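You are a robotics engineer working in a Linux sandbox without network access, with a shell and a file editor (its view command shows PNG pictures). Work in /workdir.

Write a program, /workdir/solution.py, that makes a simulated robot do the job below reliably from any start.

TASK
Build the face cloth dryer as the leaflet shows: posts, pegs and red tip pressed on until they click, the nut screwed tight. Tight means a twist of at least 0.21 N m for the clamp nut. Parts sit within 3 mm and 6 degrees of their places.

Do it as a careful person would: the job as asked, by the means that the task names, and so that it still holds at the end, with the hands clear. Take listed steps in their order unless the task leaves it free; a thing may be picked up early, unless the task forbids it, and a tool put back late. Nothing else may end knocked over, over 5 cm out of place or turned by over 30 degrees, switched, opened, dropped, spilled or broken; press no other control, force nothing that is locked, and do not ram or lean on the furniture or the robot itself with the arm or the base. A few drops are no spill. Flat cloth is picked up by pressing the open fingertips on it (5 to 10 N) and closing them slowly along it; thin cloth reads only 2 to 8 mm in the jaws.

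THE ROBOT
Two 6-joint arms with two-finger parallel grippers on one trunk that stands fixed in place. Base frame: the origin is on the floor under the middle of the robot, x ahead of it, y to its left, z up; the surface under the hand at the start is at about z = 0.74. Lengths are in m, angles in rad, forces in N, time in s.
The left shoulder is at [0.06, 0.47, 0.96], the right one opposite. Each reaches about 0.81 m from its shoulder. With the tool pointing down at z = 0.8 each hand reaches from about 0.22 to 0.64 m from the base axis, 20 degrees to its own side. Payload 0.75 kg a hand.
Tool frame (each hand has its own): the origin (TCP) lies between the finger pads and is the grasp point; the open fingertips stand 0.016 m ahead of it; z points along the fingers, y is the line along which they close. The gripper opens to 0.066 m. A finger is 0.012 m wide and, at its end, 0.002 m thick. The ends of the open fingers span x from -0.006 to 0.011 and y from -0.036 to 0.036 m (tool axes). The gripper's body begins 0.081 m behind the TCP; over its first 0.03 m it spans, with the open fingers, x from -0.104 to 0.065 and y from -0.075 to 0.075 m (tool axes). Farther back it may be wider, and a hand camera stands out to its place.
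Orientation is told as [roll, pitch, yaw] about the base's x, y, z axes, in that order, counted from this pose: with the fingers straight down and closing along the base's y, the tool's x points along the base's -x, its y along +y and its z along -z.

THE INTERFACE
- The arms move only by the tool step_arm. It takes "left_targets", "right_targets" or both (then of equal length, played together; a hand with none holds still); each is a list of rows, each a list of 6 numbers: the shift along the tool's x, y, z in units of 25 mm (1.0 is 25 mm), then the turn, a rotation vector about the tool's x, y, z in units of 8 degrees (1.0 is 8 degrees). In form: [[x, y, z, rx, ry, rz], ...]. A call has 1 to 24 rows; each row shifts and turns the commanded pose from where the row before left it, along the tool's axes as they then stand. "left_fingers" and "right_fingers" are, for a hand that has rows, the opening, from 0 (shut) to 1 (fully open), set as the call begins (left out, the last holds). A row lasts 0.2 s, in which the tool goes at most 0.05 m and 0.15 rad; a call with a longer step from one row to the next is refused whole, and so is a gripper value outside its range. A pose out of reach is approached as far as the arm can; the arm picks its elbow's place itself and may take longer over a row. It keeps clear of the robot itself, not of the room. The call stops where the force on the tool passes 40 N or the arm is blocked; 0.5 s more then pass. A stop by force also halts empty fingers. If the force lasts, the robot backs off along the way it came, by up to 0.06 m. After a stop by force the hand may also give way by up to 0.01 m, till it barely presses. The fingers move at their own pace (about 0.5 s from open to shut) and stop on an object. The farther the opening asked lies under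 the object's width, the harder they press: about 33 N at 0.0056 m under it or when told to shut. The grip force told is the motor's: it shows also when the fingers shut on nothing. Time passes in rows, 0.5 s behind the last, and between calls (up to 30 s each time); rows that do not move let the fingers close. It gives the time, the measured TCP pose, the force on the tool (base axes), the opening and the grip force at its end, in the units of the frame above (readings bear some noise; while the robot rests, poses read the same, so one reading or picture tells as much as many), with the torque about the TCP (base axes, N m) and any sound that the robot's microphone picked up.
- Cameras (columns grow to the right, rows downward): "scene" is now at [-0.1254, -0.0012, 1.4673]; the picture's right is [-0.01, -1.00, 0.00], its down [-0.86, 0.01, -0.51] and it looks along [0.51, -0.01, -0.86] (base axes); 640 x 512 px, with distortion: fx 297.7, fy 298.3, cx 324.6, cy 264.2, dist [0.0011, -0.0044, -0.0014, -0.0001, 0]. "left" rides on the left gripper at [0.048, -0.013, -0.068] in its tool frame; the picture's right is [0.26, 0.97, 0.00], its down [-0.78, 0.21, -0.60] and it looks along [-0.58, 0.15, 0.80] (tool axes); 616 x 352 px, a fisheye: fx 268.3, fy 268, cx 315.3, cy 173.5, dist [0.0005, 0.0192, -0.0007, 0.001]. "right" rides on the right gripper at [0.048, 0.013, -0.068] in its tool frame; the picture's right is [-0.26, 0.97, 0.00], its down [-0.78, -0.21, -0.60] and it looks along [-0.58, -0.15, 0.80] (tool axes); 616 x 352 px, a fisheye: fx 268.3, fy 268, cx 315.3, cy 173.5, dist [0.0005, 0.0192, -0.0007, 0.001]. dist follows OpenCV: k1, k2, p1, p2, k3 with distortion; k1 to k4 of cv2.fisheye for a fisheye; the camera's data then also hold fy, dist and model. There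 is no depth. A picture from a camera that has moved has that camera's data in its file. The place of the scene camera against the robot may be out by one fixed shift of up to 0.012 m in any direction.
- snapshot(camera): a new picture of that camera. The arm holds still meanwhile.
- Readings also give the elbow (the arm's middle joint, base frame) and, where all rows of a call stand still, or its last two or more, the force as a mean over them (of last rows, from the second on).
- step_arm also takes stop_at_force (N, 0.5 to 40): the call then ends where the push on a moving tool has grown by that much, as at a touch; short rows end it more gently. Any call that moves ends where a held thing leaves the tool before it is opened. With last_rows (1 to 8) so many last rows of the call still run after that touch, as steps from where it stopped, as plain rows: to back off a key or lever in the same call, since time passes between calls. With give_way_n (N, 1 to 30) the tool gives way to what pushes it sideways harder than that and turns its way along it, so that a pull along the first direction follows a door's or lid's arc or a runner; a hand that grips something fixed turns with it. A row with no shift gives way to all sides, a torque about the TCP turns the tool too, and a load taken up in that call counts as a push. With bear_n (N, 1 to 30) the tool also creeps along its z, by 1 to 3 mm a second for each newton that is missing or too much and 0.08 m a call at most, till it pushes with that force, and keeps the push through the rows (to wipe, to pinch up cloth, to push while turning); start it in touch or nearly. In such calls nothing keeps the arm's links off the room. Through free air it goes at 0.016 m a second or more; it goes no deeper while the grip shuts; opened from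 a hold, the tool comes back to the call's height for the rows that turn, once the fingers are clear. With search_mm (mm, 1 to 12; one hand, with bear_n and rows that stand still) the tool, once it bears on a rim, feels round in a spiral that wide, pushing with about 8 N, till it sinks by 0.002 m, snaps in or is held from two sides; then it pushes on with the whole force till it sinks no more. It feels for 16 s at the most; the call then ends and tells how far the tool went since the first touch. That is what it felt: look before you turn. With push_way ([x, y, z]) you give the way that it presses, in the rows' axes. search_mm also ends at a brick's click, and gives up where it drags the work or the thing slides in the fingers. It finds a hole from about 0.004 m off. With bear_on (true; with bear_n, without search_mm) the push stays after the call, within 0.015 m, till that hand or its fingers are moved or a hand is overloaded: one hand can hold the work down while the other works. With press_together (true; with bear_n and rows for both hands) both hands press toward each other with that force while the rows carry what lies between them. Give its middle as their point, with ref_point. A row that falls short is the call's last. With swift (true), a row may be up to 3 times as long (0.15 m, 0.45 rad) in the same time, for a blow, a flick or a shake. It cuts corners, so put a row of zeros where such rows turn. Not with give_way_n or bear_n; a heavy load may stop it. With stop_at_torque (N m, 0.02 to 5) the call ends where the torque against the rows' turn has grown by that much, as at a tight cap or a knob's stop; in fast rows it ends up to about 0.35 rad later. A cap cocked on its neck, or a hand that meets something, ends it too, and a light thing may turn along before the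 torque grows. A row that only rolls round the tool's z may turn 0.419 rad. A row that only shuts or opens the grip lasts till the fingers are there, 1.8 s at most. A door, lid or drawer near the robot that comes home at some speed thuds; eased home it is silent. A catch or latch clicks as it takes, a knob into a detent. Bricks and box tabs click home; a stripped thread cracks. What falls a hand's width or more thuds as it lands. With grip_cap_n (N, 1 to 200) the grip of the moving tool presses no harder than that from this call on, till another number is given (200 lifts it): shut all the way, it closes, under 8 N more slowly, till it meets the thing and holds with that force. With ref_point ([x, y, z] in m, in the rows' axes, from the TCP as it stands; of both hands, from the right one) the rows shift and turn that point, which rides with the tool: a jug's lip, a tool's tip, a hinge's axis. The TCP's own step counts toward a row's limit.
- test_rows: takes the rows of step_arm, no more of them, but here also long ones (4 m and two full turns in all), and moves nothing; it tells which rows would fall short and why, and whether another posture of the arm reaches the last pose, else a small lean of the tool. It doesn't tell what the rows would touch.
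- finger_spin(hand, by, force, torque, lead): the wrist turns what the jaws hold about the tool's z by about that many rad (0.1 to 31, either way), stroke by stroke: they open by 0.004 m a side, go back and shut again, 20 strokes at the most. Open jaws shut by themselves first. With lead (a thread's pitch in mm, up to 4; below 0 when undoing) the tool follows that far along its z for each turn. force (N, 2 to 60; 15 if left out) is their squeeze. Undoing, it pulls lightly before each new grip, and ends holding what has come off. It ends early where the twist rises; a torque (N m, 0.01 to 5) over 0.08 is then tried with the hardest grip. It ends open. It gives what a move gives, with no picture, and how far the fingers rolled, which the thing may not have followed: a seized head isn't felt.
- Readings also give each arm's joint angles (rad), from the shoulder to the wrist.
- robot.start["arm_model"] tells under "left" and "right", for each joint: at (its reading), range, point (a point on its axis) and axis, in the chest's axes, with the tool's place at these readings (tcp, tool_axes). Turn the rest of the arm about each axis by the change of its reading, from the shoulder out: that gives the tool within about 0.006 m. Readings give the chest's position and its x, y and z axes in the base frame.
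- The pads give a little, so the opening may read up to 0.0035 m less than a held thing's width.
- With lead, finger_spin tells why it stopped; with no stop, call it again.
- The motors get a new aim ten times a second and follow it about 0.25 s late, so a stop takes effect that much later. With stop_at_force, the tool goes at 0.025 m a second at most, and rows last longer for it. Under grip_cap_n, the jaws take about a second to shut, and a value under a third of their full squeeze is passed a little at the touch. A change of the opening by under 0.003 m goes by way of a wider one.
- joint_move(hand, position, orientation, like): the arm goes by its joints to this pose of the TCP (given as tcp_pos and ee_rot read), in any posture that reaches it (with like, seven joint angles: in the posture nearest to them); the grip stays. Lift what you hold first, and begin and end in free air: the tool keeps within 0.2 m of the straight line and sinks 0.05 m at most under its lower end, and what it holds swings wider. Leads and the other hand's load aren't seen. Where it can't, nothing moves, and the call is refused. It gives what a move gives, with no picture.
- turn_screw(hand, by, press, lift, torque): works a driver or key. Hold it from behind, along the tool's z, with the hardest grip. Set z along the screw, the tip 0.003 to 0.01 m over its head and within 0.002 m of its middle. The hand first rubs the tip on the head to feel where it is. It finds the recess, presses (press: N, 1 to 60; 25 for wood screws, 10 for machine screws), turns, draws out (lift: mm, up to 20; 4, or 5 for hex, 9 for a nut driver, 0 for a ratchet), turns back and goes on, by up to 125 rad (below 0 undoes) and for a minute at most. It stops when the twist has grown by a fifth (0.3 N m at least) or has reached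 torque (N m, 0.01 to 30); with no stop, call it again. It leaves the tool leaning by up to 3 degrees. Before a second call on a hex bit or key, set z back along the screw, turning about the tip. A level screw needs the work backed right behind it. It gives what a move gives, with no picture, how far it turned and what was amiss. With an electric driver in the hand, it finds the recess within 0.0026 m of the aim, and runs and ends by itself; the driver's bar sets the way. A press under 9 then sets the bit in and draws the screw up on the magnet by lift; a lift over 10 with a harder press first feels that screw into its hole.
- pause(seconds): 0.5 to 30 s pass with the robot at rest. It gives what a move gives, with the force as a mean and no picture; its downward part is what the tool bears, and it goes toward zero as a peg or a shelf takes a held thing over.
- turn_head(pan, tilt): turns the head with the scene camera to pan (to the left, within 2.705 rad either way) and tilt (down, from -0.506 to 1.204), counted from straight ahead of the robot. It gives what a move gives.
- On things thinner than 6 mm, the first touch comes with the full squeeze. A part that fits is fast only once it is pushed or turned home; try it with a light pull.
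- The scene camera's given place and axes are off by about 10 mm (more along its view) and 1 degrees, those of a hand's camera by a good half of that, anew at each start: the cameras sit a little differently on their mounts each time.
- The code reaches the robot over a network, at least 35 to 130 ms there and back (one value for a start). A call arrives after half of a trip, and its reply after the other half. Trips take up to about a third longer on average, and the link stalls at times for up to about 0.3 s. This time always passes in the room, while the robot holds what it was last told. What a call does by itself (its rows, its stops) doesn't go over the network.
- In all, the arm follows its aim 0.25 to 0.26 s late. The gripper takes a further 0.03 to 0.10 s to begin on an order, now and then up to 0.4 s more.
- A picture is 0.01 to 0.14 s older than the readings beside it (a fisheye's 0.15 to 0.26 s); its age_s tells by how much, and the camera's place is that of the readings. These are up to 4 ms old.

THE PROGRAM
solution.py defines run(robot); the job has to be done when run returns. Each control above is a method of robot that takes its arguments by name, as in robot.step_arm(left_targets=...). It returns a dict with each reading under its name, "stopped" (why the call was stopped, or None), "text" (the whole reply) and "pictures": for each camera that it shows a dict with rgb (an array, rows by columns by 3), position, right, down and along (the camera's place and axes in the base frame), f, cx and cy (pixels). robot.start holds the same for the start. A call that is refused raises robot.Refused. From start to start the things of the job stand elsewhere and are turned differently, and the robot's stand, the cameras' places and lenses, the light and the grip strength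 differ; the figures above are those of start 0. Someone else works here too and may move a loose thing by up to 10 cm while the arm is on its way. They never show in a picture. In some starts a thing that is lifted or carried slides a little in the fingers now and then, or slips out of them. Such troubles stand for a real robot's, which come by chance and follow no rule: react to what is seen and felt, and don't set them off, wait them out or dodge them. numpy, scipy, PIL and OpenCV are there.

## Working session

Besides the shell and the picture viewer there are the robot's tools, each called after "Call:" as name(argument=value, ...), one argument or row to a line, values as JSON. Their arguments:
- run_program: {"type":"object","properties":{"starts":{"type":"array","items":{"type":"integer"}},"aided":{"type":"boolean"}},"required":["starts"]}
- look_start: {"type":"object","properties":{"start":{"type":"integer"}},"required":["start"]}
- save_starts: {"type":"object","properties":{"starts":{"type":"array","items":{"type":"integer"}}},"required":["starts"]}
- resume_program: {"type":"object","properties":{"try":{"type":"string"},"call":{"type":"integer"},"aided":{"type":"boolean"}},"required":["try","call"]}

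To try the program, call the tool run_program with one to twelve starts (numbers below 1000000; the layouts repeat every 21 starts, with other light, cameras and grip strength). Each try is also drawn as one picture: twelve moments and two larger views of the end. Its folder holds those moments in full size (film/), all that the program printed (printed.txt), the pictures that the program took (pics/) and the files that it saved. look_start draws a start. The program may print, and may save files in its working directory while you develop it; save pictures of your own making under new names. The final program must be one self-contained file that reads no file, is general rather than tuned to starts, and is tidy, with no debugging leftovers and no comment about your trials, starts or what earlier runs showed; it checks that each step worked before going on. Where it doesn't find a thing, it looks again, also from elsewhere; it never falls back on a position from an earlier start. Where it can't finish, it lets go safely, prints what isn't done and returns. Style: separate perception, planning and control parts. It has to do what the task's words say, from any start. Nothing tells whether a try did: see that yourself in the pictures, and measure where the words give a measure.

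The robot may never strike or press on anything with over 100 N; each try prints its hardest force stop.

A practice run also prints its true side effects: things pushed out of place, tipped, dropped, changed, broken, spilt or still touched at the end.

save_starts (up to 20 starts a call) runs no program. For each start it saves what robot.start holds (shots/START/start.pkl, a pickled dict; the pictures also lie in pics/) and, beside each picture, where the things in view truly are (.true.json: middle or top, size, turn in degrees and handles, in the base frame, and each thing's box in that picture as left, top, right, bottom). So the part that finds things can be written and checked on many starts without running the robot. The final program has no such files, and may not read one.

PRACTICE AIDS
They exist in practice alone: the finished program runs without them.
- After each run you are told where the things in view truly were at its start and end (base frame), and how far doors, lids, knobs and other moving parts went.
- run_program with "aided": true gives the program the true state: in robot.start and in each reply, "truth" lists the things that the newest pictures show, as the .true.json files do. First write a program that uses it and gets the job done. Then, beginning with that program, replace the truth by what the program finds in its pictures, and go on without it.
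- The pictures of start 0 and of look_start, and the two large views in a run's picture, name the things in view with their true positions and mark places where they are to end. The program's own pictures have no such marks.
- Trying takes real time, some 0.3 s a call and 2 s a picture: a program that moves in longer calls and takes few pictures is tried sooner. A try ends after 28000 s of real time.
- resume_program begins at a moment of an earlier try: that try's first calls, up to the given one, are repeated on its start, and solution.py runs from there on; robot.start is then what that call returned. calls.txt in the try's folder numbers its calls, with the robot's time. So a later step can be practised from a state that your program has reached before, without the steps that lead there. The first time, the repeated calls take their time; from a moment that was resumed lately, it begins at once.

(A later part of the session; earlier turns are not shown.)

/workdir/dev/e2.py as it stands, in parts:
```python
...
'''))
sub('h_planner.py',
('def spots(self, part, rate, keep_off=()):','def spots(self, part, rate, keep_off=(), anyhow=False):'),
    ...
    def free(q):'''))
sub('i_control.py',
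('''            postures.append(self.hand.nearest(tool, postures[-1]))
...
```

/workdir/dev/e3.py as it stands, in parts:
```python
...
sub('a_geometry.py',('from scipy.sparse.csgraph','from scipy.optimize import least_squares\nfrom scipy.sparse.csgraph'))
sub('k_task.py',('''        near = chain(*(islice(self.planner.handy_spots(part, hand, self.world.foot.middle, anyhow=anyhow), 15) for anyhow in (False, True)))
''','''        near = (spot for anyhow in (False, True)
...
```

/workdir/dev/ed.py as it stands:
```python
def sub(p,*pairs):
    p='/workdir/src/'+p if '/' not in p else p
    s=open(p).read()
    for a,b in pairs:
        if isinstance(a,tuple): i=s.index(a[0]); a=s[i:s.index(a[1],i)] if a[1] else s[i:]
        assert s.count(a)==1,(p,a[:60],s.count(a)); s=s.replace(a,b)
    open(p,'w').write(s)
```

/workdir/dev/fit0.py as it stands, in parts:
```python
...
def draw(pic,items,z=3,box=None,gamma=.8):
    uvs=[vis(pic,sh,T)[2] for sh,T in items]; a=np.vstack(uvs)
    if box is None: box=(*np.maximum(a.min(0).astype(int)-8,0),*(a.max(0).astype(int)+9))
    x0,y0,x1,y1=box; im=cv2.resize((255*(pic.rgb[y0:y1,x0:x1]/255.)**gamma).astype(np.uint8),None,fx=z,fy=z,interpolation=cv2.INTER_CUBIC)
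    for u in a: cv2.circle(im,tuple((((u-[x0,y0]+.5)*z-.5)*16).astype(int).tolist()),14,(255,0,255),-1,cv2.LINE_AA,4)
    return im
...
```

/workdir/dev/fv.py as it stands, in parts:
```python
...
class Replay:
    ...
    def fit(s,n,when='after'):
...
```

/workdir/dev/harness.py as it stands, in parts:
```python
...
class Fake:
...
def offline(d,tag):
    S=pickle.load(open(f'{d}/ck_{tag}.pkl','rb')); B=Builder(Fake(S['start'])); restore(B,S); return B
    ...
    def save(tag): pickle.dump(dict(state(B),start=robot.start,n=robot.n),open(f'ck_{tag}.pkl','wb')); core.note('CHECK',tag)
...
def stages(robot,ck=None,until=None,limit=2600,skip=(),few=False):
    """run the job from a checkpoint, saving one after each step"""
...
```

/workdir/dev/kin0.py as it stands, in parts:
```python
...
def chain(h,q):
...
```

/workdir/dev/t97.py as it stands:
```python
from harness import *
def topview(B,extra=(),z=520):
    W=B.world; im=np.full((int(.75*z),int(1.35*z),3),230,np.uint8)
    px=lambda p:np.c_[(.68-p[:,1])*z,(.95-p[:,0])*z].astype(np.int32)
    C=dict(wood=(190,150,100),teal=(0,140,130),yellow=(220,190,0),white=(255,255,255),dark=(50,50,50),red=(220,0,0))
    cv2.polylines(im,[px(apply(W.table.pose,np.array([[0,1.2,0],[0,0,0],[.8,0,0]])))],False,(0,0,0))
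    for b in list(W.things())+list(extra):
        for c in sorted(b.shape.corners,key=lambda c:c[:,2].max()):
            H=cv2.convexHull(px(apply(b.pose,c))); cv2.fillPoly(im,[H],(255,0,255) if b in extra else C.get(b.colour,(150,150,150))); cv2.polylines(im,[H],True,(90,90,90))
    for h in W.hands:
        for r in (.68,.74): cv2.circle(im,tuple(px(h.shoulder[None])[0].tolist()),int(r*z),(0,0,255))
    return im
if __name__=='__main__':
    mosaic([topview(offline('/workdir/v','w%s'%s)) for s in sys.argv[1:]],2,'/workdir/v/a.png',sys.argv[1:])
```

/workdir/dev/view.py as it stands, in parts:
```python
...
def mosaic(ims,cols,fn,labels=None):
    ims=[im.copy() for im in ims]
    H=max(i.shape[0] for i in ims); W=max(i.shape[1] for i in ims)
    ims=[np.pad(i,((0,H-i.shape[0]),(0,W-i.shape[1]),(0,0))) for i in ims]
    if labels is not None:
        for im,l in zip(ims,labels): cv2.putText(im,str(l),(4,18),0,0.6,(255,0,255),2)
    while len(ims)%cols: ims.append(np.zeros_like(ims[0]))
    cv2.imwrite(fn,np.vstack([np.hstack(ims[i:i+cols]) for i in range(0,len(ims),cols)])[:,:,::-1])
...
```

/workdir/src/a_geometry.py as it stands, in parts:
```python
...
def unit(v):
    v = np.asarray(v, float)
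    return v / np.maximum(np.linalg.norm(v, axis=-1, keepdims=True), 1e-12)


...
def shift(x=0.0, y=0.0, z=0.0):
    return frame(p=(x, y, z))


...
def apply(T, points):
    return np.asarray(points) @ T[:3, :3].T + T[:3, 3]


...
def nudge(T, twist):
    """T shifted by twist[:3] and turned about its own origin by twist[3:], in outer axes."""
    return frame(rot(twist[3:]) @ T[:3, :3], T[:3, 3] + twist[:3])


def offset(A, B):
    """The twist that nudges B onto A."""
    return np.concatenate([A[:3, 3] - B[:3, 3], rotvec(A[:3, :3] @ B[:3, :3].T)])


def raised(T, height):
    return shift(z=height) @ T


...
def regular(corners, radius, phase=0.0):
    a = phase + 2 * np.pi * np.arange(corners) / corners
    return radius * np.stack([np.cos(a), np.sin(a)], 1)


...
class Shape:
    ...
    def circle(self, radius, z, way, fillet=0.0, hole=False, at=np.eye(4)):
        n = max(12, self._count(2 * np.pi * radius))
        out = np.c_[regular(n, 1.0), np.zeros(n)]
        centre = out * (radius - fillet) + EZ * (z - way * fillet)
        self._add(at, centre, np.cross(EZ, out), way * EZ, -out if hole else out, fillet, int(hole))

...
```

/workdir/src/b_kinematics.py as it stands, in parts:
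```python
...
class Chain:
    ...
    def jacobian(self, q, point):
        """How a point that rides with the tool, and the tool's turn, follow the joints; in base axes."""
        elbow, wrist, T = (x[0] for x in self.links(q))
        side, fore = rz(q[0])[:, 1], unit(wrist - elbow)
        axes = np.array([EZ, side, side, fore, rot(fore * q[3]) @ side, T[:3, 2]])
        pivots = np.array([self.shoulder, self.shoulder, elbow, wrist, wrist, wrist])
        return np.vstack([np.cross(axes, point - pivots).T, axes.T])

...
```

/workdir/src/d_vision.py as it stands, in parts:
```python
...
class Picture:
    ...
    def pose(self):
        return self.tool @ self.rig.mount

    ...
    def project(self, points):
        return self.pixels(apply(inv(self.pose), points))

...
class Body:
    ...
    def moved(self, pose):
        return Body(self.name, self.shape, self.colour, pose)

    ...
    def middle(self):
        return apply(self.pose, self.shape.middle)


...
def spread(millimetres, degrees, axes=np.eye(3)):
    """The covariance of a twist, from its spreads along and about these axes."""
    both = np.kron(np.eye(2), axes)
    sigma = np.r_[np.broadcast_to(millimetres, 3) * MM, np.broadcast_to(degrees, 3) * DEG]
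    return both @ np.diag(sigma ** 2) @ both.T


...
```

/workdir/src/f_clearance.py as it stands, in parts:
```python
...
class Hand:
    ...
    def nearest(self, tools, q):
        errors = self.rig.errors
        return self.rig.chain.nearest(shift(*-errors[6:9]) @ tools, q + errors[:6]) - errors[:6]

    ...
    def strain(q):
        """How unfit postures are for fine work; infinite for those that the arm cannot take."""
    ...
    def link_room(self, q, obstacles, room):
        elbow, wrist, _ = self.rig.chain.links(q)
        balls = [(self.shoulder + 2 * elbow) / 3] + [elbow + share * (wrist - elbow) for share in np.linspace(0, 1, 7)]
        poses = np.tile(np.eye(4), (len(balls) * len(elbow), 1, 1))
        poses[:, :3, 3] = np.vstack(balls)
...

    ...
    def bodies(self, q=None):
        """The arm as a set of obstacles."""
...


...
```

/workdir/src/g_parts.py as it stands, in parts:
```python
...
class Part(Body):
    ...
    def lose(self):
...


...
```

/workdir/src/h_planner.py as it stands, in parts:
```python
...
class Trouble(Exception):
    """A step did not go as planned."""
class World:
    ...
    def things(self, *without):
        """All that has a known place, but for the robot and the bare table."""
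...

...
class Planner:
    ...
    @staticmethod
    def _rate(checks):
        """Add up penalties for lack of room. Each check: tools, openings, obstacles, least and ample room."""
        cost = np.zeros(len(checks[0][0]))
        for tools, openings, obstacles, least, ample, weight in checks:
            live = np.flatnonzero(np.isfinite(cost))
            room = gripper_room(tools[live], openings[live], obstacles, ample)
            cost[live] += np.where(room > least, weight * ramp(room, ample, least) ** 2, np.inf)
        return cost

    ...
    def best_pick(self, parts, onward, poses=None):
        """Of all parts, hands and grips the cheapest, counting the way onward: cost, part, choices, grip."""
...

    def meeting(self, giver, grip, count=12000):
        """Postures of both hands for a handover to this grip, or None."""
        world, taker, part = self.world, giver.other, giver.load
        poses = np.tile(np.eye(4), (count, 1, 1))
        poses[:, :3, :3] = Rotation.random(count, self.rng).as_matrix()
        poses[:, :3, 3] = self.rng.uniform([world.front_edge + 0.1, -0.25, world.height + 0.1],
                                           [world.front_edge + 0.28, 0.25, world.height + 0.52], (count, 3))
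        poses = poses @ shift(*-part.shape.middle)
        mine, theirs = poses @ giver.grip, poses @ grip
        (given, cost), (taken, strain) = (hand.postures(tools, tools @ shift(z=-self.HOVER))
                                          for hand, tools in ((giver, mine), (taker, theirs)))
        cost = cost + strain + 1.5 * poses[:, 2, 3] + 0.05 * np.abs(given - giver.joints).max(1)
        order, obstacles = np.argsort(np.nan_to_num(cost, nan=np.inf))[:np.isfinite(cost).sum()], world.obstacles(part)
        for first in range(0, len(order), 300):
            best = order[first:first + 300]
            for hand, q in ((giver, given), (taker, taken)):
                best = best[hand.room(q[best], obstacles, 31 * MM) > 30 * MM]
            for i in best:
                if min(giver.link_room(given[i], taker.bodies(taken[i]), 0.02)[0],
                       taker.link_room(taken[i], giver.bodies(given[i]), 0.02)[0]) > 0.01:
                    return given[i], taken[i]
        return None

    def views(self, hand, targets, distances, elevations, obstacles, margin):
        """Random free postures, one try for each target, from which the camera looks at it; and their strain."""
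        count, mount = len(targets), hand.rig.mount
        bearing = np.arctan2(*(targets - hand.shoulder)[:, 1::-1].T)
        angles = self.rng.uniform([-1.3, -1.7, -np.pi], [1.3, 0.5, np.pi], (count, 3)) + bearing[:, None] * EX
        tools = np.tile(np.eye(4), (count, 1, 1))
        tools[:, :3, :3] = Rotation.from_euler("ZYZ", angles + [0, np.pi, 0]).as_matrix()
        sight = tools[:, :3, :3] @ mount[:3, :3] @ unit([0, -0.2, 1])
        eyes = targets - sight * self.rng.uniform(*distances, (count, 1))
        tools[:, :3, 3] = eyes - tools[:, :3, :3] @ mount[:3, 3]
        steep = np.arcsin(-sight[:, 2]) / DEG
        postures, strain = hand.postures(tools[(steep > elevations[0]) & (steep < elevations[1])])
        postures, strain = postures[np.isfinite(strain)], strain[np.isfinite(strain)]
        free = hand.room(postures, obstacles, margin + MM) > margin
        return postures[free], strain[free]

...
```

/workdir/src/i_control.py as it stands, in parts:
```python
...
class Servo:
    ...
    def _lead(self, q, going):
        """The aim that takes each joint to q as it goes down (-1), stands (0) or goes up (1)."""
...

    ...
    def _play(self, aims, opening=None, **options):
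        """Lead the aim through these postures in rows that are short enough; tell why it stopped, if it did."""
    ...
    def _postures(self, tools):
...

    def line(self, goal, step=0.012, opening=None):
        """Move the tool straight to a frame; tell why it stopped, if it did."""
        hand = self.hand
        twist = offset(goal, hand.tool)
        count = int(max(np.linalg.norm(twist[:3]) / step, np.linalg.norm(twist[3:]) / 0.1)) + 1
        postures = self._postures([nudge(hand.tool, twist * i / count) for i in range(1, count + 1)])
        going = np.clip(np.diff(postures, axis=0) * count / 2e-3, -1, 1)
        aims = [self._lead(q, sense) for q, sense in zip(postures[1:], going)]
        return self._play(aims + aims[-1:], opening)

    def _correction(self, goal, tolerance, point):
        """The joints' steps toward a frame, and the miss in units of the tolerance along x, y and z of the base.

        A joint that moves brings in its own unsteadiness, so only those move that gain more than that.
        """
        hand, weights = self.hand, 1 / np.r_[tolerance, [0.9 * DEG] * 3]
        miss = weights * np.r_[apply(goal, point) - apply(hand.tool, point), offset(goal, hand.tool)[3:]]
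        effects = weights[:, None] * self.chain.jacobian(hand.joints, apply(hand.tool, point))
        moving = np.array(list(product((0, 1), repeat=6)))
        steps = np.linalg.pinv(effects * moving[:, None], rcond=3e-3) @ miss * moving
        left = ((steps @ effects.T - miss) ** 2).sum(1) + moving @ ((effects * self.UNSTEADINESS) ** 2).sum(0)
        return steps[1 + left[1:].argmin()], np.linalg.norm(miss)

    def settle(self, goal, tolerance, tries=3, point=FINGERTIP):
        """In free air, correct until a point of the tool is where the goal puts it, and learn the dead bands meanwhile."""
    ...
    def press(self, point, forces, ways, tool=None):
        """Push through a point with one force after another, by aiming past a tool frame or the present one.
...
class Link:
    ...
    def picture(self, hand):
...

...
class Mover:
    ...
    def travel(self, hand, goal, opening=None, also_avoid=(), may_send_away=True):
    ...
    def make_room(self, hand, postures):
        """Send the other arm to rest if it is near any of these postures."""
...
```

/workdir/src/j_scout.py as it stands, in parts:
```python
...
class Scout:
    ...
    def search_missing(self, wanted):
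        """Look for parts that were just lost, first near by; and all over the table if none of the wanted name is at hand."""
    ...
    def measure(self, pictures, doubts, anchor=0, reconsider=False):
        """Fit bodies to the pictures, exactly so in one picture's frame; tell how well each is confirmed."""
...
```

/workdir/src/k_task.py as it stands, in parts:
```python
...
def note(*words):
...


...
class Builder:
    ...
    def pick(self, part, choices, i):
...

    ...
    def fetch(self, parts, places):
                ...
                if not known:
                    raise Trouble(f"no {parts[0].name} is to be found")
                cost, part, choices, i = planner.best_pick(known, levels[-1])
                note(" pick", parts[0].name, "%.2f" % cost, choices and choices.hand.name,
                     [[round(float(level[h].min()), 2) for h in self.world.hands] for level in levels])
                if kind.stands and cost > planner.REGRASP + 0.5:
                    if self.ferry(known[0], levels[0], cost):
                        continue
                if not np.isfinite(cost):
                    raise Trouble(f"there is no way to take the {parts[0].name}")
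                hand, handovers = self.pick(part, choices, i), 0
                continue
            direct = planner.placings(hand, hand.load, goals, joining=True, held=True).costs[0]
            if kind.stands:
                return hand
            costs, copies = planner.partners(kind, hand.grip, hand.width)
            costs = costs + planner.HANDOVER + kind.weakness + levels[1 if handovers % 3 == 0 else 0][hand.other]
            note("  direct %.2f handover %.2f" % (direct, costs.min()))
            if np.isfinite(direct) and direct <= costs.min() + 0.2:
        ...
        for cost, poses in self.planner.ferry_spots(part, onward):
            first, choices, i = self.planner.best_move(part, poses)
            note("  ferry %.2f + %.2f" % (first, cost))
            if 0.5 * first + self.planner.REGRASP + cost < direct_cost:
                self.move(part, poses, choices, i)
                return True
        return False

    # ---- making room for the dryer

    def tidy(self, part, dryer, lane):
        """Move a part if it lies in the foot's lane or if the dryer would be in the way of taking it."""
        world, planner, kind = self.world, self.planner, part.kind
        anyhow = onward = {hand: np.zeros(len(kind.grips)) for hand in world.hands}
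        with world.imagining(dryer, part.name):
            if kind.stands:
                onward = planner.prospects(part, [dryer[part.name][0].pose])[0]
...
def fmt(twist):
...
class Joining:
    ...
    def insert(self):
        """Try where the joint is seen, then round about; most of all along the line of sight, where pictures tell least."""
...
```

```bash
cd /workdir/dev; cat > e1.py <<'EOF'
from ed import sub
sub('h_planner.py',
("    def meeting(self, giver, grip, count=12000):",
'''    def _drag_ways(self, part):
        """Free straight ways along which a part may be dragged, best first by how it can be taken at their end."""
        world, cloud, others = self.world, part.kind.cloud, self.world.things(part) + [self.world.wall]
        ways = np.array([[*way, 0] for length in (0.03, 0.055, 0.09) for way in regular(24, length)])
        stations = np.array([shift(*way * share + EZ * 3 * MM) for way in ways for share in np.linspace(0, 1, 8)]) @ part.pose
        room = cloud.room(stations, others, 2.5 * MM).reshape(len(ways), -1)
        ways = ways[(room.min(1) > room[:, 0] - MM) & (part.middle[0] + ways[:, 0] > world.front_edge + part.shape.radius)]
        reach = np.min([np.linalg.norm((part.middle + ways - hand.shoulder)[:, :2], axis=1) for hand in world.hands], 0)
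        best = np.argsort(np.abs(reach - 0.45))[:10]
        anyhow = {hand: np.zeros(len(part.kind.grips)) for hand in world.hands}
        costs = [min(self.best_pick([part], anyhow, [shift(*way) @ part.pose])[0], 3) for way in ways[best]]
        return ways[best[np.argsort(costs + 10 * np.abs(reach[best] - 0.45))]]

    def dragging(self, part, count=3000):
        """How to drag a part with the shut fingertips pressed on its top: hand, posture, tool and way; or None."""
        world, skin = self.world, apply(part.pose, part.kind.cloud.points.reshape(-1, 3))
        spine, obstacles = part.pose @ (shift(*part.shape.middle) if part.shape.spine is None else part.shape.spine), world.obstacles(part)
        spots = apply(spine, EZ * self.rng.uniform(-0.3, 0.3, (count, 1)) * part.shape.radius)
        spots[:, 2] = skin[np.argsort(np.linalg.norm(skin[:, :2] - spine[:2, 3], axis=1))[:len(skin) // 5], 2].max()
        hand = min(world.hands, key=lambda hand: np.linalg.norm(part.middle - hand.shoulder))
        tools = self._pointing(hand, spots, [-0.8, -1.1, -np.pi], [0.8, 0, np.pi])
        tools[:, :3, 3] = spots - tools[:, :3, :3] @ FINGERTIP + np.abs(tools[:, 2, :1]) * EZ * 5 * MM
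        for way in self._drag_ways(part):
            stations = [shift(*way * share - unit(way) * 3 * MM) @ tools for share in (0, 0.5, 1)]
            postures, costs = hand.postures(*stations, raised(stations[0], self.LIFT), raised(stations[-1], self.LIFT))
            shut = np.zeros(count)
            costs += self._rate([(np.where(np.isfinite(costs)[:, None, None], station, np.nan), shut, obstacles, 1.5 * MM, 8 * MM, 0.5)
                                 for station in stations])
            costs[hand.link_room(np.nan_to_num(postures), obstacles, 5 * MM) <= 0] = np.inf
            if np.isfinite(costs.min()):
                return hand, postures[costs.argmin()], stations[0][costs.argmin()], way
        return None

    def meeting(self, giver, grip, count=12000):'''),
(("    def views(self, hand","        sight = tools"),
'''    def _pointing(self, hand, targets, low, high):
        """Randomly turned tool frames; their yaw counts from the bearing of each target, their pitch from straight down."""
        bearing = np.arctan2(*(targets - hand.shoulder)[:, 1::-1].T)
        angles = self.rng.uniform(low, high, (len(targets), 3)) + bearing[:, None] * EX
        tools = np.tile(np.eye(4), (len(targets), 1, 1))
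        tools[:, :3, :3] = Rotation.from_euler("ZYZ", angles + [0, np.pi, 0]).as_matrix()
        return tools

    def views(self, hand, targets, distances, elevations, obstacles, margin):
        """Random free postures, one try for each target, from which the camera looks at it; and their strain."""
        count, mount = len(targets), hand.rig.mount
        tools = self._pointing(hand, targets, [-1.3, -1.7, -np.pi], [1.3, 0.5, np.pi])
'''),
('''    def _rate(checks):
        """Add up penalties for lack of room. Each check: tools, openings, obstacles, least and ample room."""
        cost = np.zeros(len(checks[0][0]))
''','''    def _rate(checks, cost=0.0):
        """Add penalties for lack of room to a cost. Each check: tools, openings, obstacles, least and ample room, weight."""
        cost = cost + np.zeros(len(checks[0][0]))
'''),
('''            shut = np.zeros(count)
            costs += self._rate([(np.where(np.isfinite(costs)[:, None, None], station, np.nan), shut, obstacles, 1.5 * MM, 8 * MM, 0.5)
                                 for station in stations])
''','''            costs = self._rate([(station, np.zeros(count), obstacles, 1.5 * MM, 8 * MM, 0.5) for station in stations], costs)
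'''))
sub('i_control.py',
(('    def line(self, goal','    def _correction'),
'''    def line(self, goal, step=0.012, opening=None, force=(0, 0, 0)):
        """Move the tool straight to a frame, perhaps bearing with a force meanwhile; tell why it stopped, if it did."""
        hand = self.hand
        twist = offset(goal, hand.tool)
        count = int(max(np.linalg.norm(twist[:3]) / step, np.linalg.norm(twist[3:]) / 0.1)) + 1
        postures = self._postures([nudge(hand.tool, twist * i / count) for i in range(1, count + 1)])
        going = np.clip(np.diff(postures, axis=0) * count / 2e-3, -1, 1)
        aims = [self._lead(q, sense) + force @ self.chain.jacobian(q, self.chain.tool(q)[:3, 3])[:3] / self.STIFFNESS
                for q, sense in zip(postures[1:], going)]
        return self._play(aims + aims[-1:], opening)

'''))
sub('k_task.py',
('''                if not np.isfinite(cost):
                    raise Trouble(f"there is no way to take the {parts[0].name}")
                hand, handovers''','''                if not np.isfinite(cost) or part.failures % 3 == 2:
                    if self.drag(part if np.isfinite(cost) else known[0]):
                        continue
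                if not np.isfinite(cost):
                    raise Trouble(f"there is no way to take the {parts[0].name}")
                hand, handovers'''),
("    # ---- making room for the dryer",
'''    def drag(self, part):
        """Draw a part that is hard to take to a better place, with the shut fingertips pressed on it; False if there is no way."""
        plan = self.planner.dragging(part)
        if not plan:
            return False
        hand, q, tool, way = plan
        servo, expected, hover = self.servos[hand], part.pose, hand.nearest(raised(tool, self.planner.LIFT), q)
        self.mover.make_room(hand, [hover, q])
        self.mover.travel(hand, hover, 0.0)
        if self.scout.measure([self.link.picture(hand)], {part: spread([3, 3, 1], [3, 3, 4])})[0] > self.scout.SURE:
            tool = shift(*part.middle - apply(expected, part.shape.middle)) @ tool
        note("  drag", part.name, part.middle, way, q)
        servo.line(raised(tool, 8 * MM))
        servo.settle(raised(tool, 8 * MM), np.array([1.5, 1.5, 3]) * MM, 2)
        servo.line(tool, 3 * MM)
        servo.press(tool[:3, 3], -np.outer([2, 4, 4], EZ), -np.outer([1, 1, 1], EZ))
        note("  pressed", fmt(offset(hand.tool, tool)))
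        servo.line(shift(*way) @ hand.tool, 5 * MM, force=1.5 * unit(way) - 4 * EZ)
        note("  dragged", fmt(offset(hand.tool, tool)))
        servo.line(raised(hand.tool, self.planner.LIFT))
        part.pose, part.failures = shift(*way / 2) @ part.pose, 0
        part.lose()
        self.scout.search_missing(part.name)
        return True

    # ---- making room for the dryer'''))
EOF
python e1.py; cat > t98.py <<'EOF'
from t97 import *
def probe(B,part):
    t=time.time(); r=B.planner.dragging(part)
    if r is None: print(part.name,part.middle,'none',B.planner._drag_ways(part)); return topview(B)
    h,q,T,way=r; anyhow={h:np.zeros(len(part.kind.grips)) for h in B.world.hands}
    print(part.name,part.middle,h.name,q,'z',T[:3,2],'x',T[:3,0],'way',way,'pick after %.2f'%B.planner.best_pick([part],anyhow,[shift(*way)@part.pose])[0],'%.1fs'%(time.time()-t))
    return topview(B,[part.moved(shift(*way)@part.pose)])
ims=[]
for s,name,at in ((1,'arm',(.686,.105)),(10,'arm',(.73,-.22)),(12,'peg',(.75,-.55)),(10,'dish',(0,0))):
    B=offline('/workdir/v','w%d'%s); ims.append(probe(B,min([p for p in B.world.parts[name] if p.pose is not None],key=lambda p:np.linalg.norm(p.middle[:2]-at))))
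mosaic(ims,2,'/workdir/v/a.png')
EOF
python t98.py
```

```text
arm [0.686 0.105 0.746] left [-0.491  1.131  0.859 -0.262  0.42   0.159] z [ 0.544 -0.425 -0.724] x [-0.711  0.225 -0.667] way [-0.023  0.087  0.   ] pick after 1.13 1.9s
arm [ 0.726 -0.224  0.745] right [ 0.423  1.089  0.952 -0.392  0.363  0.179] z [ 0.673  0.155 -0.724] x [-0.623 -0.409 -0.667] way [-0.027  0.048  0.   ] pick after 1.21 1.6s
peg [ 0.749 -0.548  0.745] right [-0.113  1.067  0.918 -0.01   0.516 -0.382] z [ 0.568 -0.087 -0.818] x [-0.807 -0.25  -0.534] way [-0.09  0.    0.  ] pick after 0.63 0.9s
dish [0.665 0.354 0.755] left [-0.072  0.926  1.097 -0.481  0.817  0.26 ] z [ 0.316 -0.337 -0.887] x [-0.939  0.021 -0.342] way [-0.087  0.023  0.   ] pick after 0.01 2.3s
```

View /workdir/v/a.png

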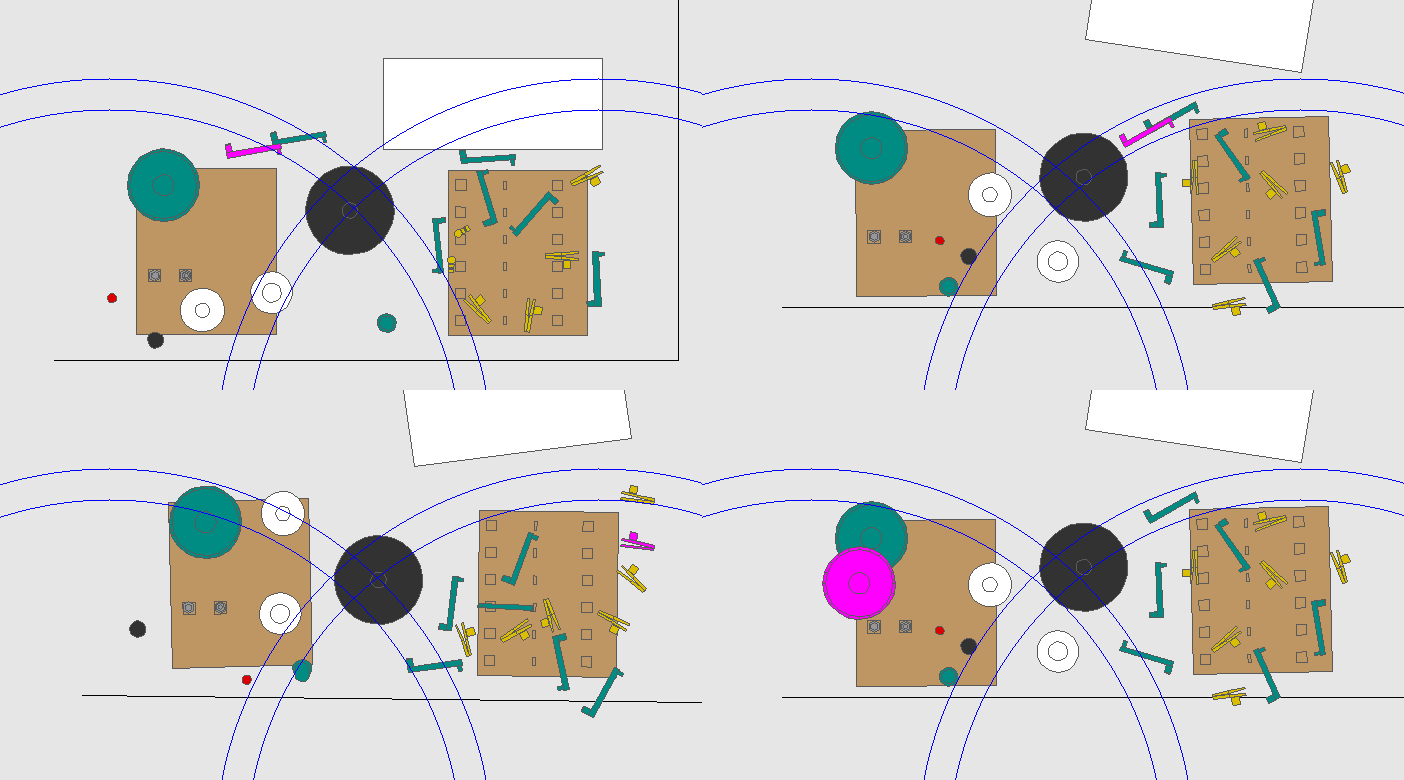

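```bash
cd /workdir; cat > solution.py <<'EOF'
import sys; sys.path.insert(0,'/workdir/dev')
from harness import *
def run(robot):
    B=stages(robot, until='survey'); W=B.world
    far=lambda p:min(np.linalg.norm((p.middle-h.shoulder)[:2]) for h in W.hands)
    try:
        part=max([p for p in W.parts['arm']+W.parts['peg'] if p.pose is not None],key=far)
        for k in range(2):
            core.note('DRAG',B.drag(part),part.middle); B.save('drag%d'%k)
            anyhow={h:np.zeros(len(part.kind.grips)) for h in W.hands}
            cost,_,ch,i=B.planner.best_pick([part],anyhow); core.note('cost',cost)
            if cost<1.5: break
        h=B.pick(part,ch,i); core.note('picked',h and h.name)
    except Exception: core.note(traceback.format_exc())
EOF
```

```text
(no output)
```

Call:
run_program(
  starts=[10,12],
)

```text
start 10: the program ran to its end; ended at 245 s after 110 calls; force stops 0; side effects: dryer arm3 is still touched; picture: runs/028_start10/film.png
truly, at the start (base frame, m): dryer foot middle [0.608, -0.055, 0.758], turned -91.0 degrees; drip dish middle [0.663, 0.353, 0.757], turned -11.0 degrees; arm hub middle [0.574, 0.125, 0.766], turned -139.0 degrees; dryer arm middle [0.403, -0.405, 0.753], turned 25.0 degrees; dryer arm middle [0.435, -0.175, 0.745], turned 74.0 degrees; dryer arm middle [0.492, -0.509, 0.753], turned -171.0 degrees; dryer arm middle [0.725, -0.224, 0.745], turned -60.0 degrees; dryer arm middle [0.649, -0.342, 0.753], turned -145.0 degrees; dryer arm middle [0.565, -0.197, 0.745], turned 3.0 degrees; hub cover middle [0.446, -0.005, 0.748], turned -116.0 degrees; short post middle [0.493, 0.349, 0.814], turned -89.0 degrees; post coupler middle [0.397, 0.204, 0.767], turned 112.0 degrees;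 threaded post middle [0.494, 0.289, 0.829], turned -89.0 degrees; hanging peg middle [0.463, -0.332, 0.755], turned 39.0 degrees; hanging peg middle [0.703, -0.411, 0.755], turned -163.0 degrees; hanging peg middle [0.358, -0.336, 0.745], turned 9.0 degrees
truly, at the end (base frame, m): dryer foot middle [0.608, -0.055, 0.758], turned -91.0 degrees; drip dish middle [0.663, 0.353, 0.757], turned -11.0 degrees; arm hub middle [0.574, 0.125, 0.766], turned -139.0 degrees; dryer arm middle [0.403, -0.405, 0.753], turned 25.0 degrees; dryer arm middle [0.435, -0.175, 0.745], turned 74.0 degrees; dryer arm middle [0.492, -0.509, 0.753], turned -171.0 degrees; dryer arm middle [0.672, -0.18, 0.785], turned -59.0 degrees; dryer arm middle [0.649, -0.342, 0.753], turned -145.0 degrees; dryer arm middle [0.565, -0.197, 0.745], turned 3.0 degrees; hub cover middle [0.446, -0.005, 0.748], turned -116.0 degrees; short post middle [0.493, 0.349, 0.814], turned -89.0 degrees; post coupler middle [0.397, 0.204, 0.767], turned 112.0 degrees; threaded post middle [0.494, 0.289, 0.829], turned -89.0 degrees; hanging peg middle [0.463, -0.332, 0.755], turned 39.0 degrees; hanging peg middle [0.703, -0.411, 0.755], turned -163.0 degrees; hanging peg middle [0.358, -0.336, 0.745], turned 9.0 degrees
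open: [('dish', 1), ('short post', 1)]

start 12: the program ran to its end; ended at 171 s after 72 calls; force stops 0; side effects: none; picture: runs/028_start12/film.png
truly, at the start (base frame, m): dryer foot middle [0.585, -0.04, 0.758], turned -19.0 degrees; drip dish middle [0.69, 0.293, 0.757], turned -175.0 degrees; arm hub middle [0.71, 0.144, 0.766], turned -161.0 degrees; dryer arm middle [0.424, -0.15, 0.745], turned -82.0 degrees; dryer arm middle [0.542, -0.18, 0.745], turned -6.0 degrees; dryer arm middle [0.376, -0.474, 0.748], turned -27.0 degrees; dryer arm middle [0.431, -0.394, 0.753], turned -167.0 degrees; dryer arm middle [0.537, -0.283, 0.766], turned 88.0 degrees; dryer arm middle [0.631, -0.311, 0.753], turned -20.0 degrees; hub cover middle [0.519, 0.148, 0.756], turned 36.0 degrees; short post middle [0.526, 0.323, 0.814], turned -88.0 degrees; post coupler middle [0.407, 0.104, 0.764], turned -102.0 degrees; threaded post middle [0.528, 0.263, 0.829], turned -88.0 degrees; hanging peg middle [0.475, -0.213, 0.747], turned 108.0 degrees; hanging peg middle [0.507, -0.488, 0.755], turned -27.0 degrees; hanging peg middle [0.756, -0.537, 0.747], turned 170.0 degrees
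truly, at the end (base frame, m): dryer foot middle [0.585, -0.04, 0.758], turned -19.0 degrees; drip dish middle [0.69, 0.293, 0.757], turned -175.0 degrees; arm hub middle [0.71, 0.144, 0.766], turned -161.0 degrees; dryer arm middle [0.424, -0.15, 0.745], turned -82.0 degrees; dryer arm middle [0.542, -0.18, 0.745], turned -6.0 degrees; dryer arm middle [0.376, -0.474, 0.748], turned -27.0 degrees; dryer arm middle [0.431, -0.394, 0.753], turned -167.0 degrees; dryer arm middle [0.537, -0.283, 0.766], turned 88.0 degrees; dryer arm middle [0.631, -0.311, 0.753], turned -20.0 degrees; hub cover middle [0.519, 0.148, 0.756], turned 36.0 degrees; short post middle [0.526, 0.323, 0.814], turned -88.0 degrees; post coupler middle [0.407, 0.104, 0.764], turned -102.0 degrees; threaded post middle [0.528, 0.263, 0.829], turned -88.0 degrees; hanging peg middle [0.475, -0.213, 0.747], turned 108.0 degrees; hanging peg middle [0.507, -0.488, 0.755], turned -27.0 degrees; hanging peg middle [0.814, -0.566, 0.747], turned 172.0 degrees
open: [('dish', 1), ('short post', 1)]
```

```bash
cd /workdir; cut -c1-220 runs/028*/notes.txt
```

```text
[54 91s 54c] CHECK survey
[54 91s 54c] HALT until
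[56 125s 56c]   drag arm [ 0.726 -0.224  0.745] [-0.027  0.048  0.   ] [ 0.38   1.102  0.901 -0.013  0.421  0.458]
[60 130s 56c]   pressed [ 0.5  1.1  0.7  0.2 -0.2 -0.3]
[61 133s 56c]   dragged [-29.   51.    1.1   0.3  -0.1  -0.2]
[64 139s 57c]  board board 0.0014081403044859941 (np.float64(0.8330281162809015), 486) (np.float64(0.8249318098337832), 486)
[64 139s 57c]  board rack 0.0011388965186636124 (np.float64(0.8389158261750846), 1449) (np.float64(0.8313380929125692), 1449)
[64 139s 57c]  search ['arm'] [ 0.573 -0.34 ] [ 0.834 -0.06 ]
[78 172s 59c] DRAG True [ 0.699 -0.175  0.745]
[78 172s 59c] CHECK drag0
[78 172s 59c] cost inf
[80 179s 60c]   drag arm [ 0.7   -0.174  0.745] [-0.029 -0.008  0.   ] [ 0.464  1.093  0.931 -0.034  0.403 -1.157]
[84 184s 60c]   pressed [ 0.9  2.4  1.4  0.1 -0.6 -0.1]
[85 186s 60c]   dragged [-28.5  -5.2   1.2  -0.1  -1.   -0. ]
[88 192s 60c]  board board 0.0014109035334943787 (np.float64(0.8285820357648787), 486) (np.float64(0.8249749498978207), 486)
[88 192s 60c]  board rack 0.0011379823784595233 (np.float64(0.8411022270847145), 1449) (np.float64(0.8330052694660889), 1449)
[88 192s 60c]  search ['arm'] [ 0.546 -0.318] [ 0.826 -0.038]
[102 231s 63c] DRAG True [ 0.671 -0.182  0.745]
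[102 231s 63c] CHECK drag1
[102 231s 63c] cost 0.7303957964152534
[104 237s 63c]   look arm 0.91 [ 0.1 -0.1  0.6  0.4  0.3  0.6]
[109 243s 63c]   grip arm right miss [0.6 0.7 0.3] width 5.4/6.6
[110 245s 63c] picked right
[46 92s 48c] CHECK survey
[46 92s 48c] HALT until
[48 126s 49c]   drag peg [ 0.749 -0.548  0.746] [-0.09  0.    0.  ] [-0.106  1.054  0.949 -0.004  0.479 -0.152]
[53 132s 49c]   pressed [-5.5 -0.7 -6.9  0.1  0.6 -0.1]
[54 136s 49c]   dragged [-100.2    1.9  -12.     0.2    1.1    0.5]
[57 141s 50c]  board board 0.0009178246227186104 (np.float64(0.788179754560328), 486) (np.float64(0.792916660569673), 486)
[57 141s 50c]  board rack 0.0011724456696204921 (np.float64(0.7941754350098978), 1449) (np.float64(0.7817238914330132), 1449)
[57 141s 50c]  search ['peg'] [ 0.564 -0.659] [ 0.828 -0.408]
[72 171s 52c] DRAG True [ 0.808 -0.578  0.744]
[72 171s 52c] CHECK drag0
[72 171s 52c] cost inf
[72 171s 53c] DRAG False [ 0.808 -0.578  0.744]
[72 171s 53c] CHECK drag1
[72 171s 53c] cost inf
[72 171s 53c] Traceback (most recent call last):
  File "solution.py", line 13, in run
    h=B.pick(part,ch,i); core.note('picked',h and h.name)
  File "/workdir/src/k_task.py", line 78, in pick
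    if not self.take(part, choices, i):
           ~~~~~~~~~^^^^^^^^^^^^^^^^^^
  File "/workdir/src/k_task.py", line 57, in take
    hand = choices.hand
           ^^^^^^^^^^^^
AttributeError: 'NoneType' object has no attribute 'hand'
```

```bash
cd /workdir/dev; cat fv.py; cat ../runs/028_start12/calls.txt | sed -n '47,57p' | cut -c1-200; ls ../runs/028_start12/pics | sed -n '15,40p' | tr '\n' ' '
```

```text
"""usage: fv.py RUN n1 n2 ... [z=size] : draws the fits that ended at these call numbers"""
from harness import *
def fits(d):
    f=open(d+'/fits.pkl','rb'); out=[]
    while True:
        try: out.append(pickle.load(f))
        except EOFError: return out
def rundir(r): return glob.glob('/workdir/runs/%s*'%r)[0]
class Replay:
    def __init__(s,r):
        s.d=rundir(r); s.L=load(s.d); s.F=fits(s.d)
        ck=glob.glob(s.d+'/ck_*.pkl'); st=s.L[0][2]
        n0=int(open(s.d+'/n0').read()) if os.path.exists(s.d+'/n0') else int(open(s.d+'/notes.txt').read().split()[0][1:])
        s.n0=n0; s.B=Builder(Fake(pickle.load(open('/workdir/shots/0/start.pkl','rb'))))
        s.parts=[p for ps in s.B.world.parts.values() for p in ps]
    def call(s,n): return s.L[n-s.n0]
    def fit(s,n,when='after'):
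        f=next(f for f in s.F if f['n']==n); restore(s.B,f[when]); H=s.B.world.hands; pics=[]
        for h,q,op,jit in f['pics']:
            m=n
            while H[h].name not in s.call(m)[2].get('pictures',{}): m-=1
            p=Picture(s.call(m)[2]['pictures'][H[h].name],H[h].rig,q,op,H[h].other.bodies())
            if when=='after': p.jitter=jit
            pics.append(p)
        bodies=[s.parts[i] for i in f['doubts']]
        for k,i in enumerate(f['doubts']):
            if i in f.get('groups',{}):
                bodies[k]=together([s.parts[m] for m in f['groups'][i][0]])
                if when=='after': bodies[k].pose=f['groups'][i][1]
        return f,pics,bodies
if __name__=='__main__':
    R=Replay(sys.argv[1]); o=dict(a.split('=') for a in sys.argv[2:] if '=' in a); ims=[];lab=[]
    for n in [int(a) for a in sys.argv[2:] if '=' not in a]:
        f,pics,bodies=R.fit(n,'before' if o.get('redo') else o.get('when','after'))
        if o.get('redo'):
            old=[b.pose for b in bodies]; t=time.time(); r=R.B.scout.measure(pics,dict(zip(bodies,f['doubts'].values())),**f['k'])
            print(n,np.round(f['r'],2),np.round(r,2),*[np.round(offset(b.pose,T)/([MM]*3+[DEG]*3),1) for b,T in zip(bodies,old)],'%.1fs'%(time.time()-t))
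        for p in pics:
            box='auto'
            if 'w' in o:
                c=p.project(apply(bodies[0].pose,np.array(eval(o.get('at','[0,0,0]')))*MM)[None])[0].astype(int); w=int(o['w'])//2
                c=np.clip(c,w,p.size-w); box=(c[0]-w,c[1]-w,c[0]+w,c[1]+w)
            if o.get('full'): box=None
            ims.append(draw(p,[] if o.get('raw') else bodies,float(o.get('z',400)),box,gamma=float(o.get('g',.7)),others=R.B.world.things(*[m for b in bodies for m in b.members])+bodies)); lab.append(n)
    mosaic(ims,int(o.get('c',4)),'/workdir/v/a.png',lab)
47 125.7 s step_arm
48 125.8 s snapshot
49 127.3 s step_arm
50 128.1 s joint_move
51 128.9 s joint_move
52 130.5 s step_arm
53 131.7 s step_arm
54 136.1 s step_arm
55 137.4 s step_arm
56 141.1 s step_arm
57 141.1 s snapshot
018_left.json 018_left.png 022_left.json 022_left.png 024_left.json 024_left.png 028_left.json 028_left.png 033_right.json 033_right.png 036_right.json 036_right.png 038_right.json 038_right.png 041_right.json 041_right.png 043_right.json 043_right.png 046_right.json 046_right.png 048_right.json 048_right.png 054_right.json 054_right.png 056_right.json 056_right.png 
```

```bash
cd /workdir/dev; python fv.py 028_start12 48 z=700; cat t92.py; python t92.py 028_start12 47 55
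```

```text
from fv import *
d=rundir(sys.argv[1]); L=load(d)
for n in range(int(sys.argv[2]),int(sys.argv[3])+1):
    name,k,rep=L[n]; h=k.get('hand') or k.get('camera') or ('left' if 'left_targets' in k else 'right')
    if name=='snapshot' or h=='scene': continue
    print(n,name,h,'t=%.1f'%rep['time'],np.delete(rep[h+'_joint angles'],2),rep[h+'_tcp_pos'],'F',rep[h+'_force'],'op',rep[h+'_opening'],(rep['stopped'] or '')[:30],rep.get('heard') or '')
47 step_arm right t=125.7 [-0.115  0.986  0.963  0.01   0.531 -0.171] [0.7403, -0.5473, 0.8082] F [-13.7, 1.7, 3.6] op 0.0003  
49 step_arm right t=127.3 [-0.108  1.03   0.96   0.003  0.482 -0.161] [0.7426, -0.5435, 0.7858] F [-2.7, -0.8, 4.0] op 0.0003  
50 joint_move right t=128.1 [-0.108  1.031  0.962  0.017  0.476 -0.169] [0.7424, -0.542, 0.7836] F [-5.7, 1.5, 3.3] op 0.0003  
51 joint_move right t=128.9 [-0.108  1.031  0.962  0.007  0.48  -0.168] [0.7418, -0.543, 0.7834] F [8.9, -1.3, -2.7] op 0.0003  
52 step_arm right t=130.5 [-0.108  1.045  0.962 -0.005  0.471 -0.148] [0.74, -0.5439, 0.7746] F [-9.0, 1.2, 3.6] op 0.0003  
53 step_arm right t=131.7 [-0.108  1.051  0.974 -0.005  0.468 -0.15 ] [0.7364, -0.5434, 0.7667] F [-4.7, 1.0, 1.8] op 0.0003  
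54 step_arm right t=136.1 [-0.127  0.778  1.569  0.035  0.155 -0.211] [0.6416, -0.5435, 0.7615] F [12.3, -0.6, -3.1] op 0.0003  
55 step_arm right t=137.4 [-0.129  0.693  1.599  0.035  0.211 -0.213] [0.6375, -0.543, 0.7941] F [10.6, -1.4, -7.0] op 0.0003  
```

```bash
cd /workdir/dev; python - <<'EOF'
from fv import *
R=Replay('028_start12'); f,pics,bodies=R.fit(48)
print(f['r'],bodies[0].pose)
ims=[draw(pics[0],bodies,500,(220,100,460,340)),draw(pics[0],[],500,(220,100,460,340))]
L=R.L
for n in (52,53,54):
    p=L[n][2].get('pictures',{})
    if 'right' in p: ims.append(cv2.resize(p['right']['rgb'][100:340,220:460],(500,500)))
mosaic(ims,3,'/workdir/v/a.png')
EOF
ls ../runs/028_start12/film
```

```text
[np.float64(0.09685520460886367)] [[-0.979 -0.111  0.169  0.758]
 [ 0.165  0.037  0.986 -0.545]
 [-0.115  0.993 -0.018  0.747]
 [ 0.     0.     0.     1.   ]]
00_0s.png
01_10s.png
02_23s.png
03_32s.png
04_47s.png
05_59s.png
06_76s.png
07_92s.png
08_136s.png
09_141s.png
10_158s.png
11_171s.png
```

View /workdir/v/a.png

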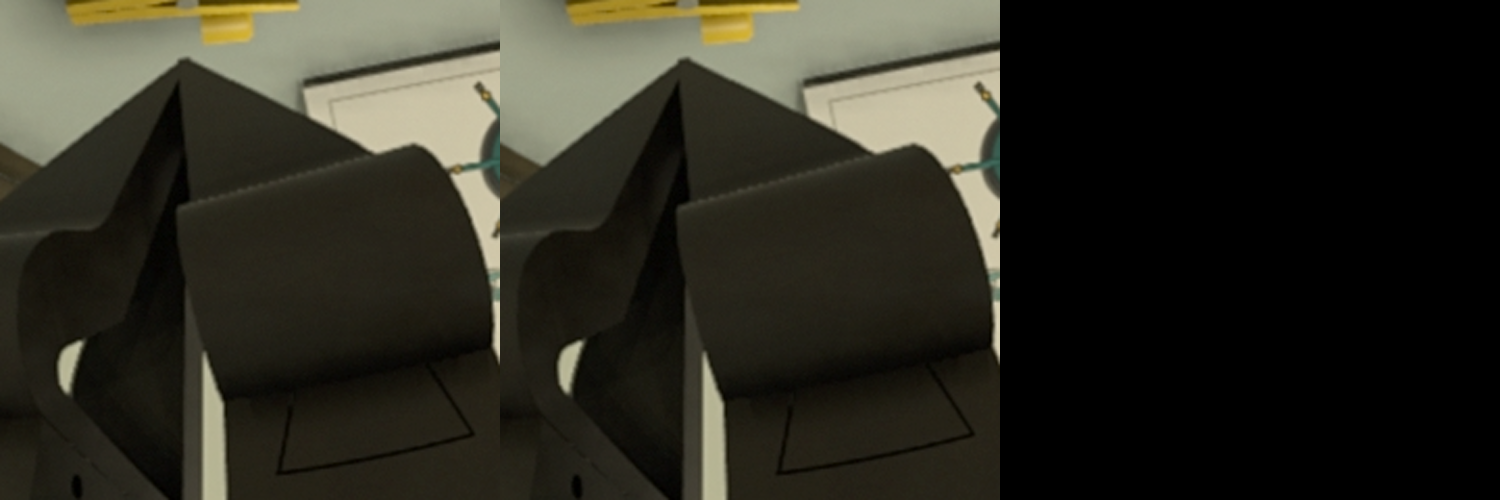

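```bash
cd /workdir/dev; python - <<'EOF'
from fv import *
R=Replay('028_start12'); f,pics,bodies=R.fit(48,'before')
p=pics[0]; im=cv2.resize(p.rgb,None,fx=1.5,fy=1.5)
for pt,c in (((.756,-.537,.747),(255,0,255)),((.814,-.566,.747),(0,255,255))):
    u=p.project(np.array([pt]))[0]; print(u); cv2.circle(im,tuple((u*1.5).astype(int).tolist()),6,c,2)
print(p.pose[:3,3],p.pose[:3,2],p.tool)
mosaic([im],1,'/workdir/v/a.png')
EOF
```

```text
[348.325  71.385]
[318.289 128.854]
[ 0.646 -0.535  0.834] [ 0.932 -0.199 -0.301] [[-0.808  0.031  0.588  0.734]
 [-0.02   0.996 -0.081 -0.554]
 [-0.588 -0.078 -0.805  0.804]
 [ 0.     0.     0.     1.   ]]
```

View /workdir/v/a.png

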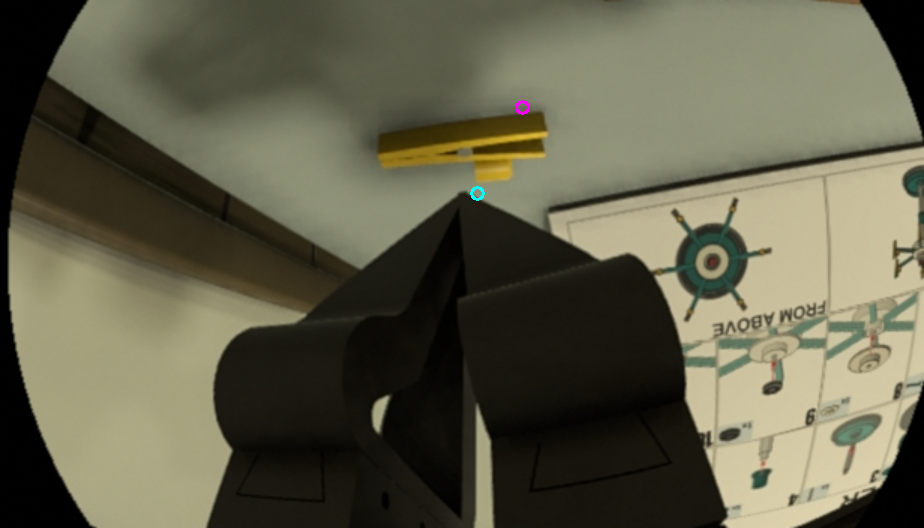

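```bash
cd /workdir/runs; grep -H "slipped\|thud\|not where" */notes.txt | cut -c1-170 | sed 's/notes.txt://' | head -40
```

```text
018_start0/[376 574s 12c]       step_arm ['heard: thud, thud']
018_start0/[434 653s 15c]       step_arm ['heard: thud']
021_start0/[484 789s 72c] !! trying again: the arm is not where it was seen
021_start2/[63 148s 40c] !! trying again: the red tip is not where it was seen
021_start2/[558 852s 77c]       finger_spin ['heard: thud', 'fingers rolled: 2.443', 'strokes: 2', 'stopped: the grip shut on nothing']
021_start2/[559 853s 77c]   SPIN 6.3 ['heard: thud\nstops so far: 1\nfingers rolled: 2.443\nstrokes: 2\nstopped: the grip shut on nothing'] time: 852.5
021_start5/[457 564s 57c] !! trying again: the dish slipped out of the left hand
021_start5/[488 625s 59c] !! trying again: the dish slipped out of the left hand
021_start6/[574 823s 66c]       finger_spin ['heard: thud', 'fingers rolled: 3.316', 'strokes: 2', 'stopped: the grip shut on nothing']
021_start6/[575 824s 66c]   SPIN 6.3 ['heard: thud\nfingers rolled: 3.316\nstrokes: 2\nstopped: the grip shut on nothing'] time: 822.8
021_start8/[91 206s 39c]       step_arm ['heard: thud']
021_start8/[95 209s 39c] !! trying again: the dish is not where it was seen
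021_start8/[405 674s 65c] !! trying again: the peg is not where it was seen
025_start2/[1117 1400s 115c] !! trying again: the arm is not where it was seen
025_start5/[119 223s 55c] !! trying again: the dish slipped out of the left hand
025_start5/[608 948s 110c] !! trying again: the cover slipped out of the left hand
026_start2/[148 267s 60c] !! trying again: the short post is not where it was seen
026_start5/[373 569s 79c]       step_arm ['heard: thud', 'stopped in row 8 (left hand): the held thing left the tool; the commanded pose is now the measured one
026_start5/[373 569s 79c] !! trying again: the cover slipped out of the left hand
027_start3/[139 257s 67c] !! trying again: the dish slipped out of the left hand
027_start3/[449 736s 114c]       step_arm ['heard: thud', 'stopped in row 11 (right hand): the held thing left the tool; the commanded pose is now the measured 
027_start3/[449 736s 114c] !! trying again: the arm slipped out of the right hand
```

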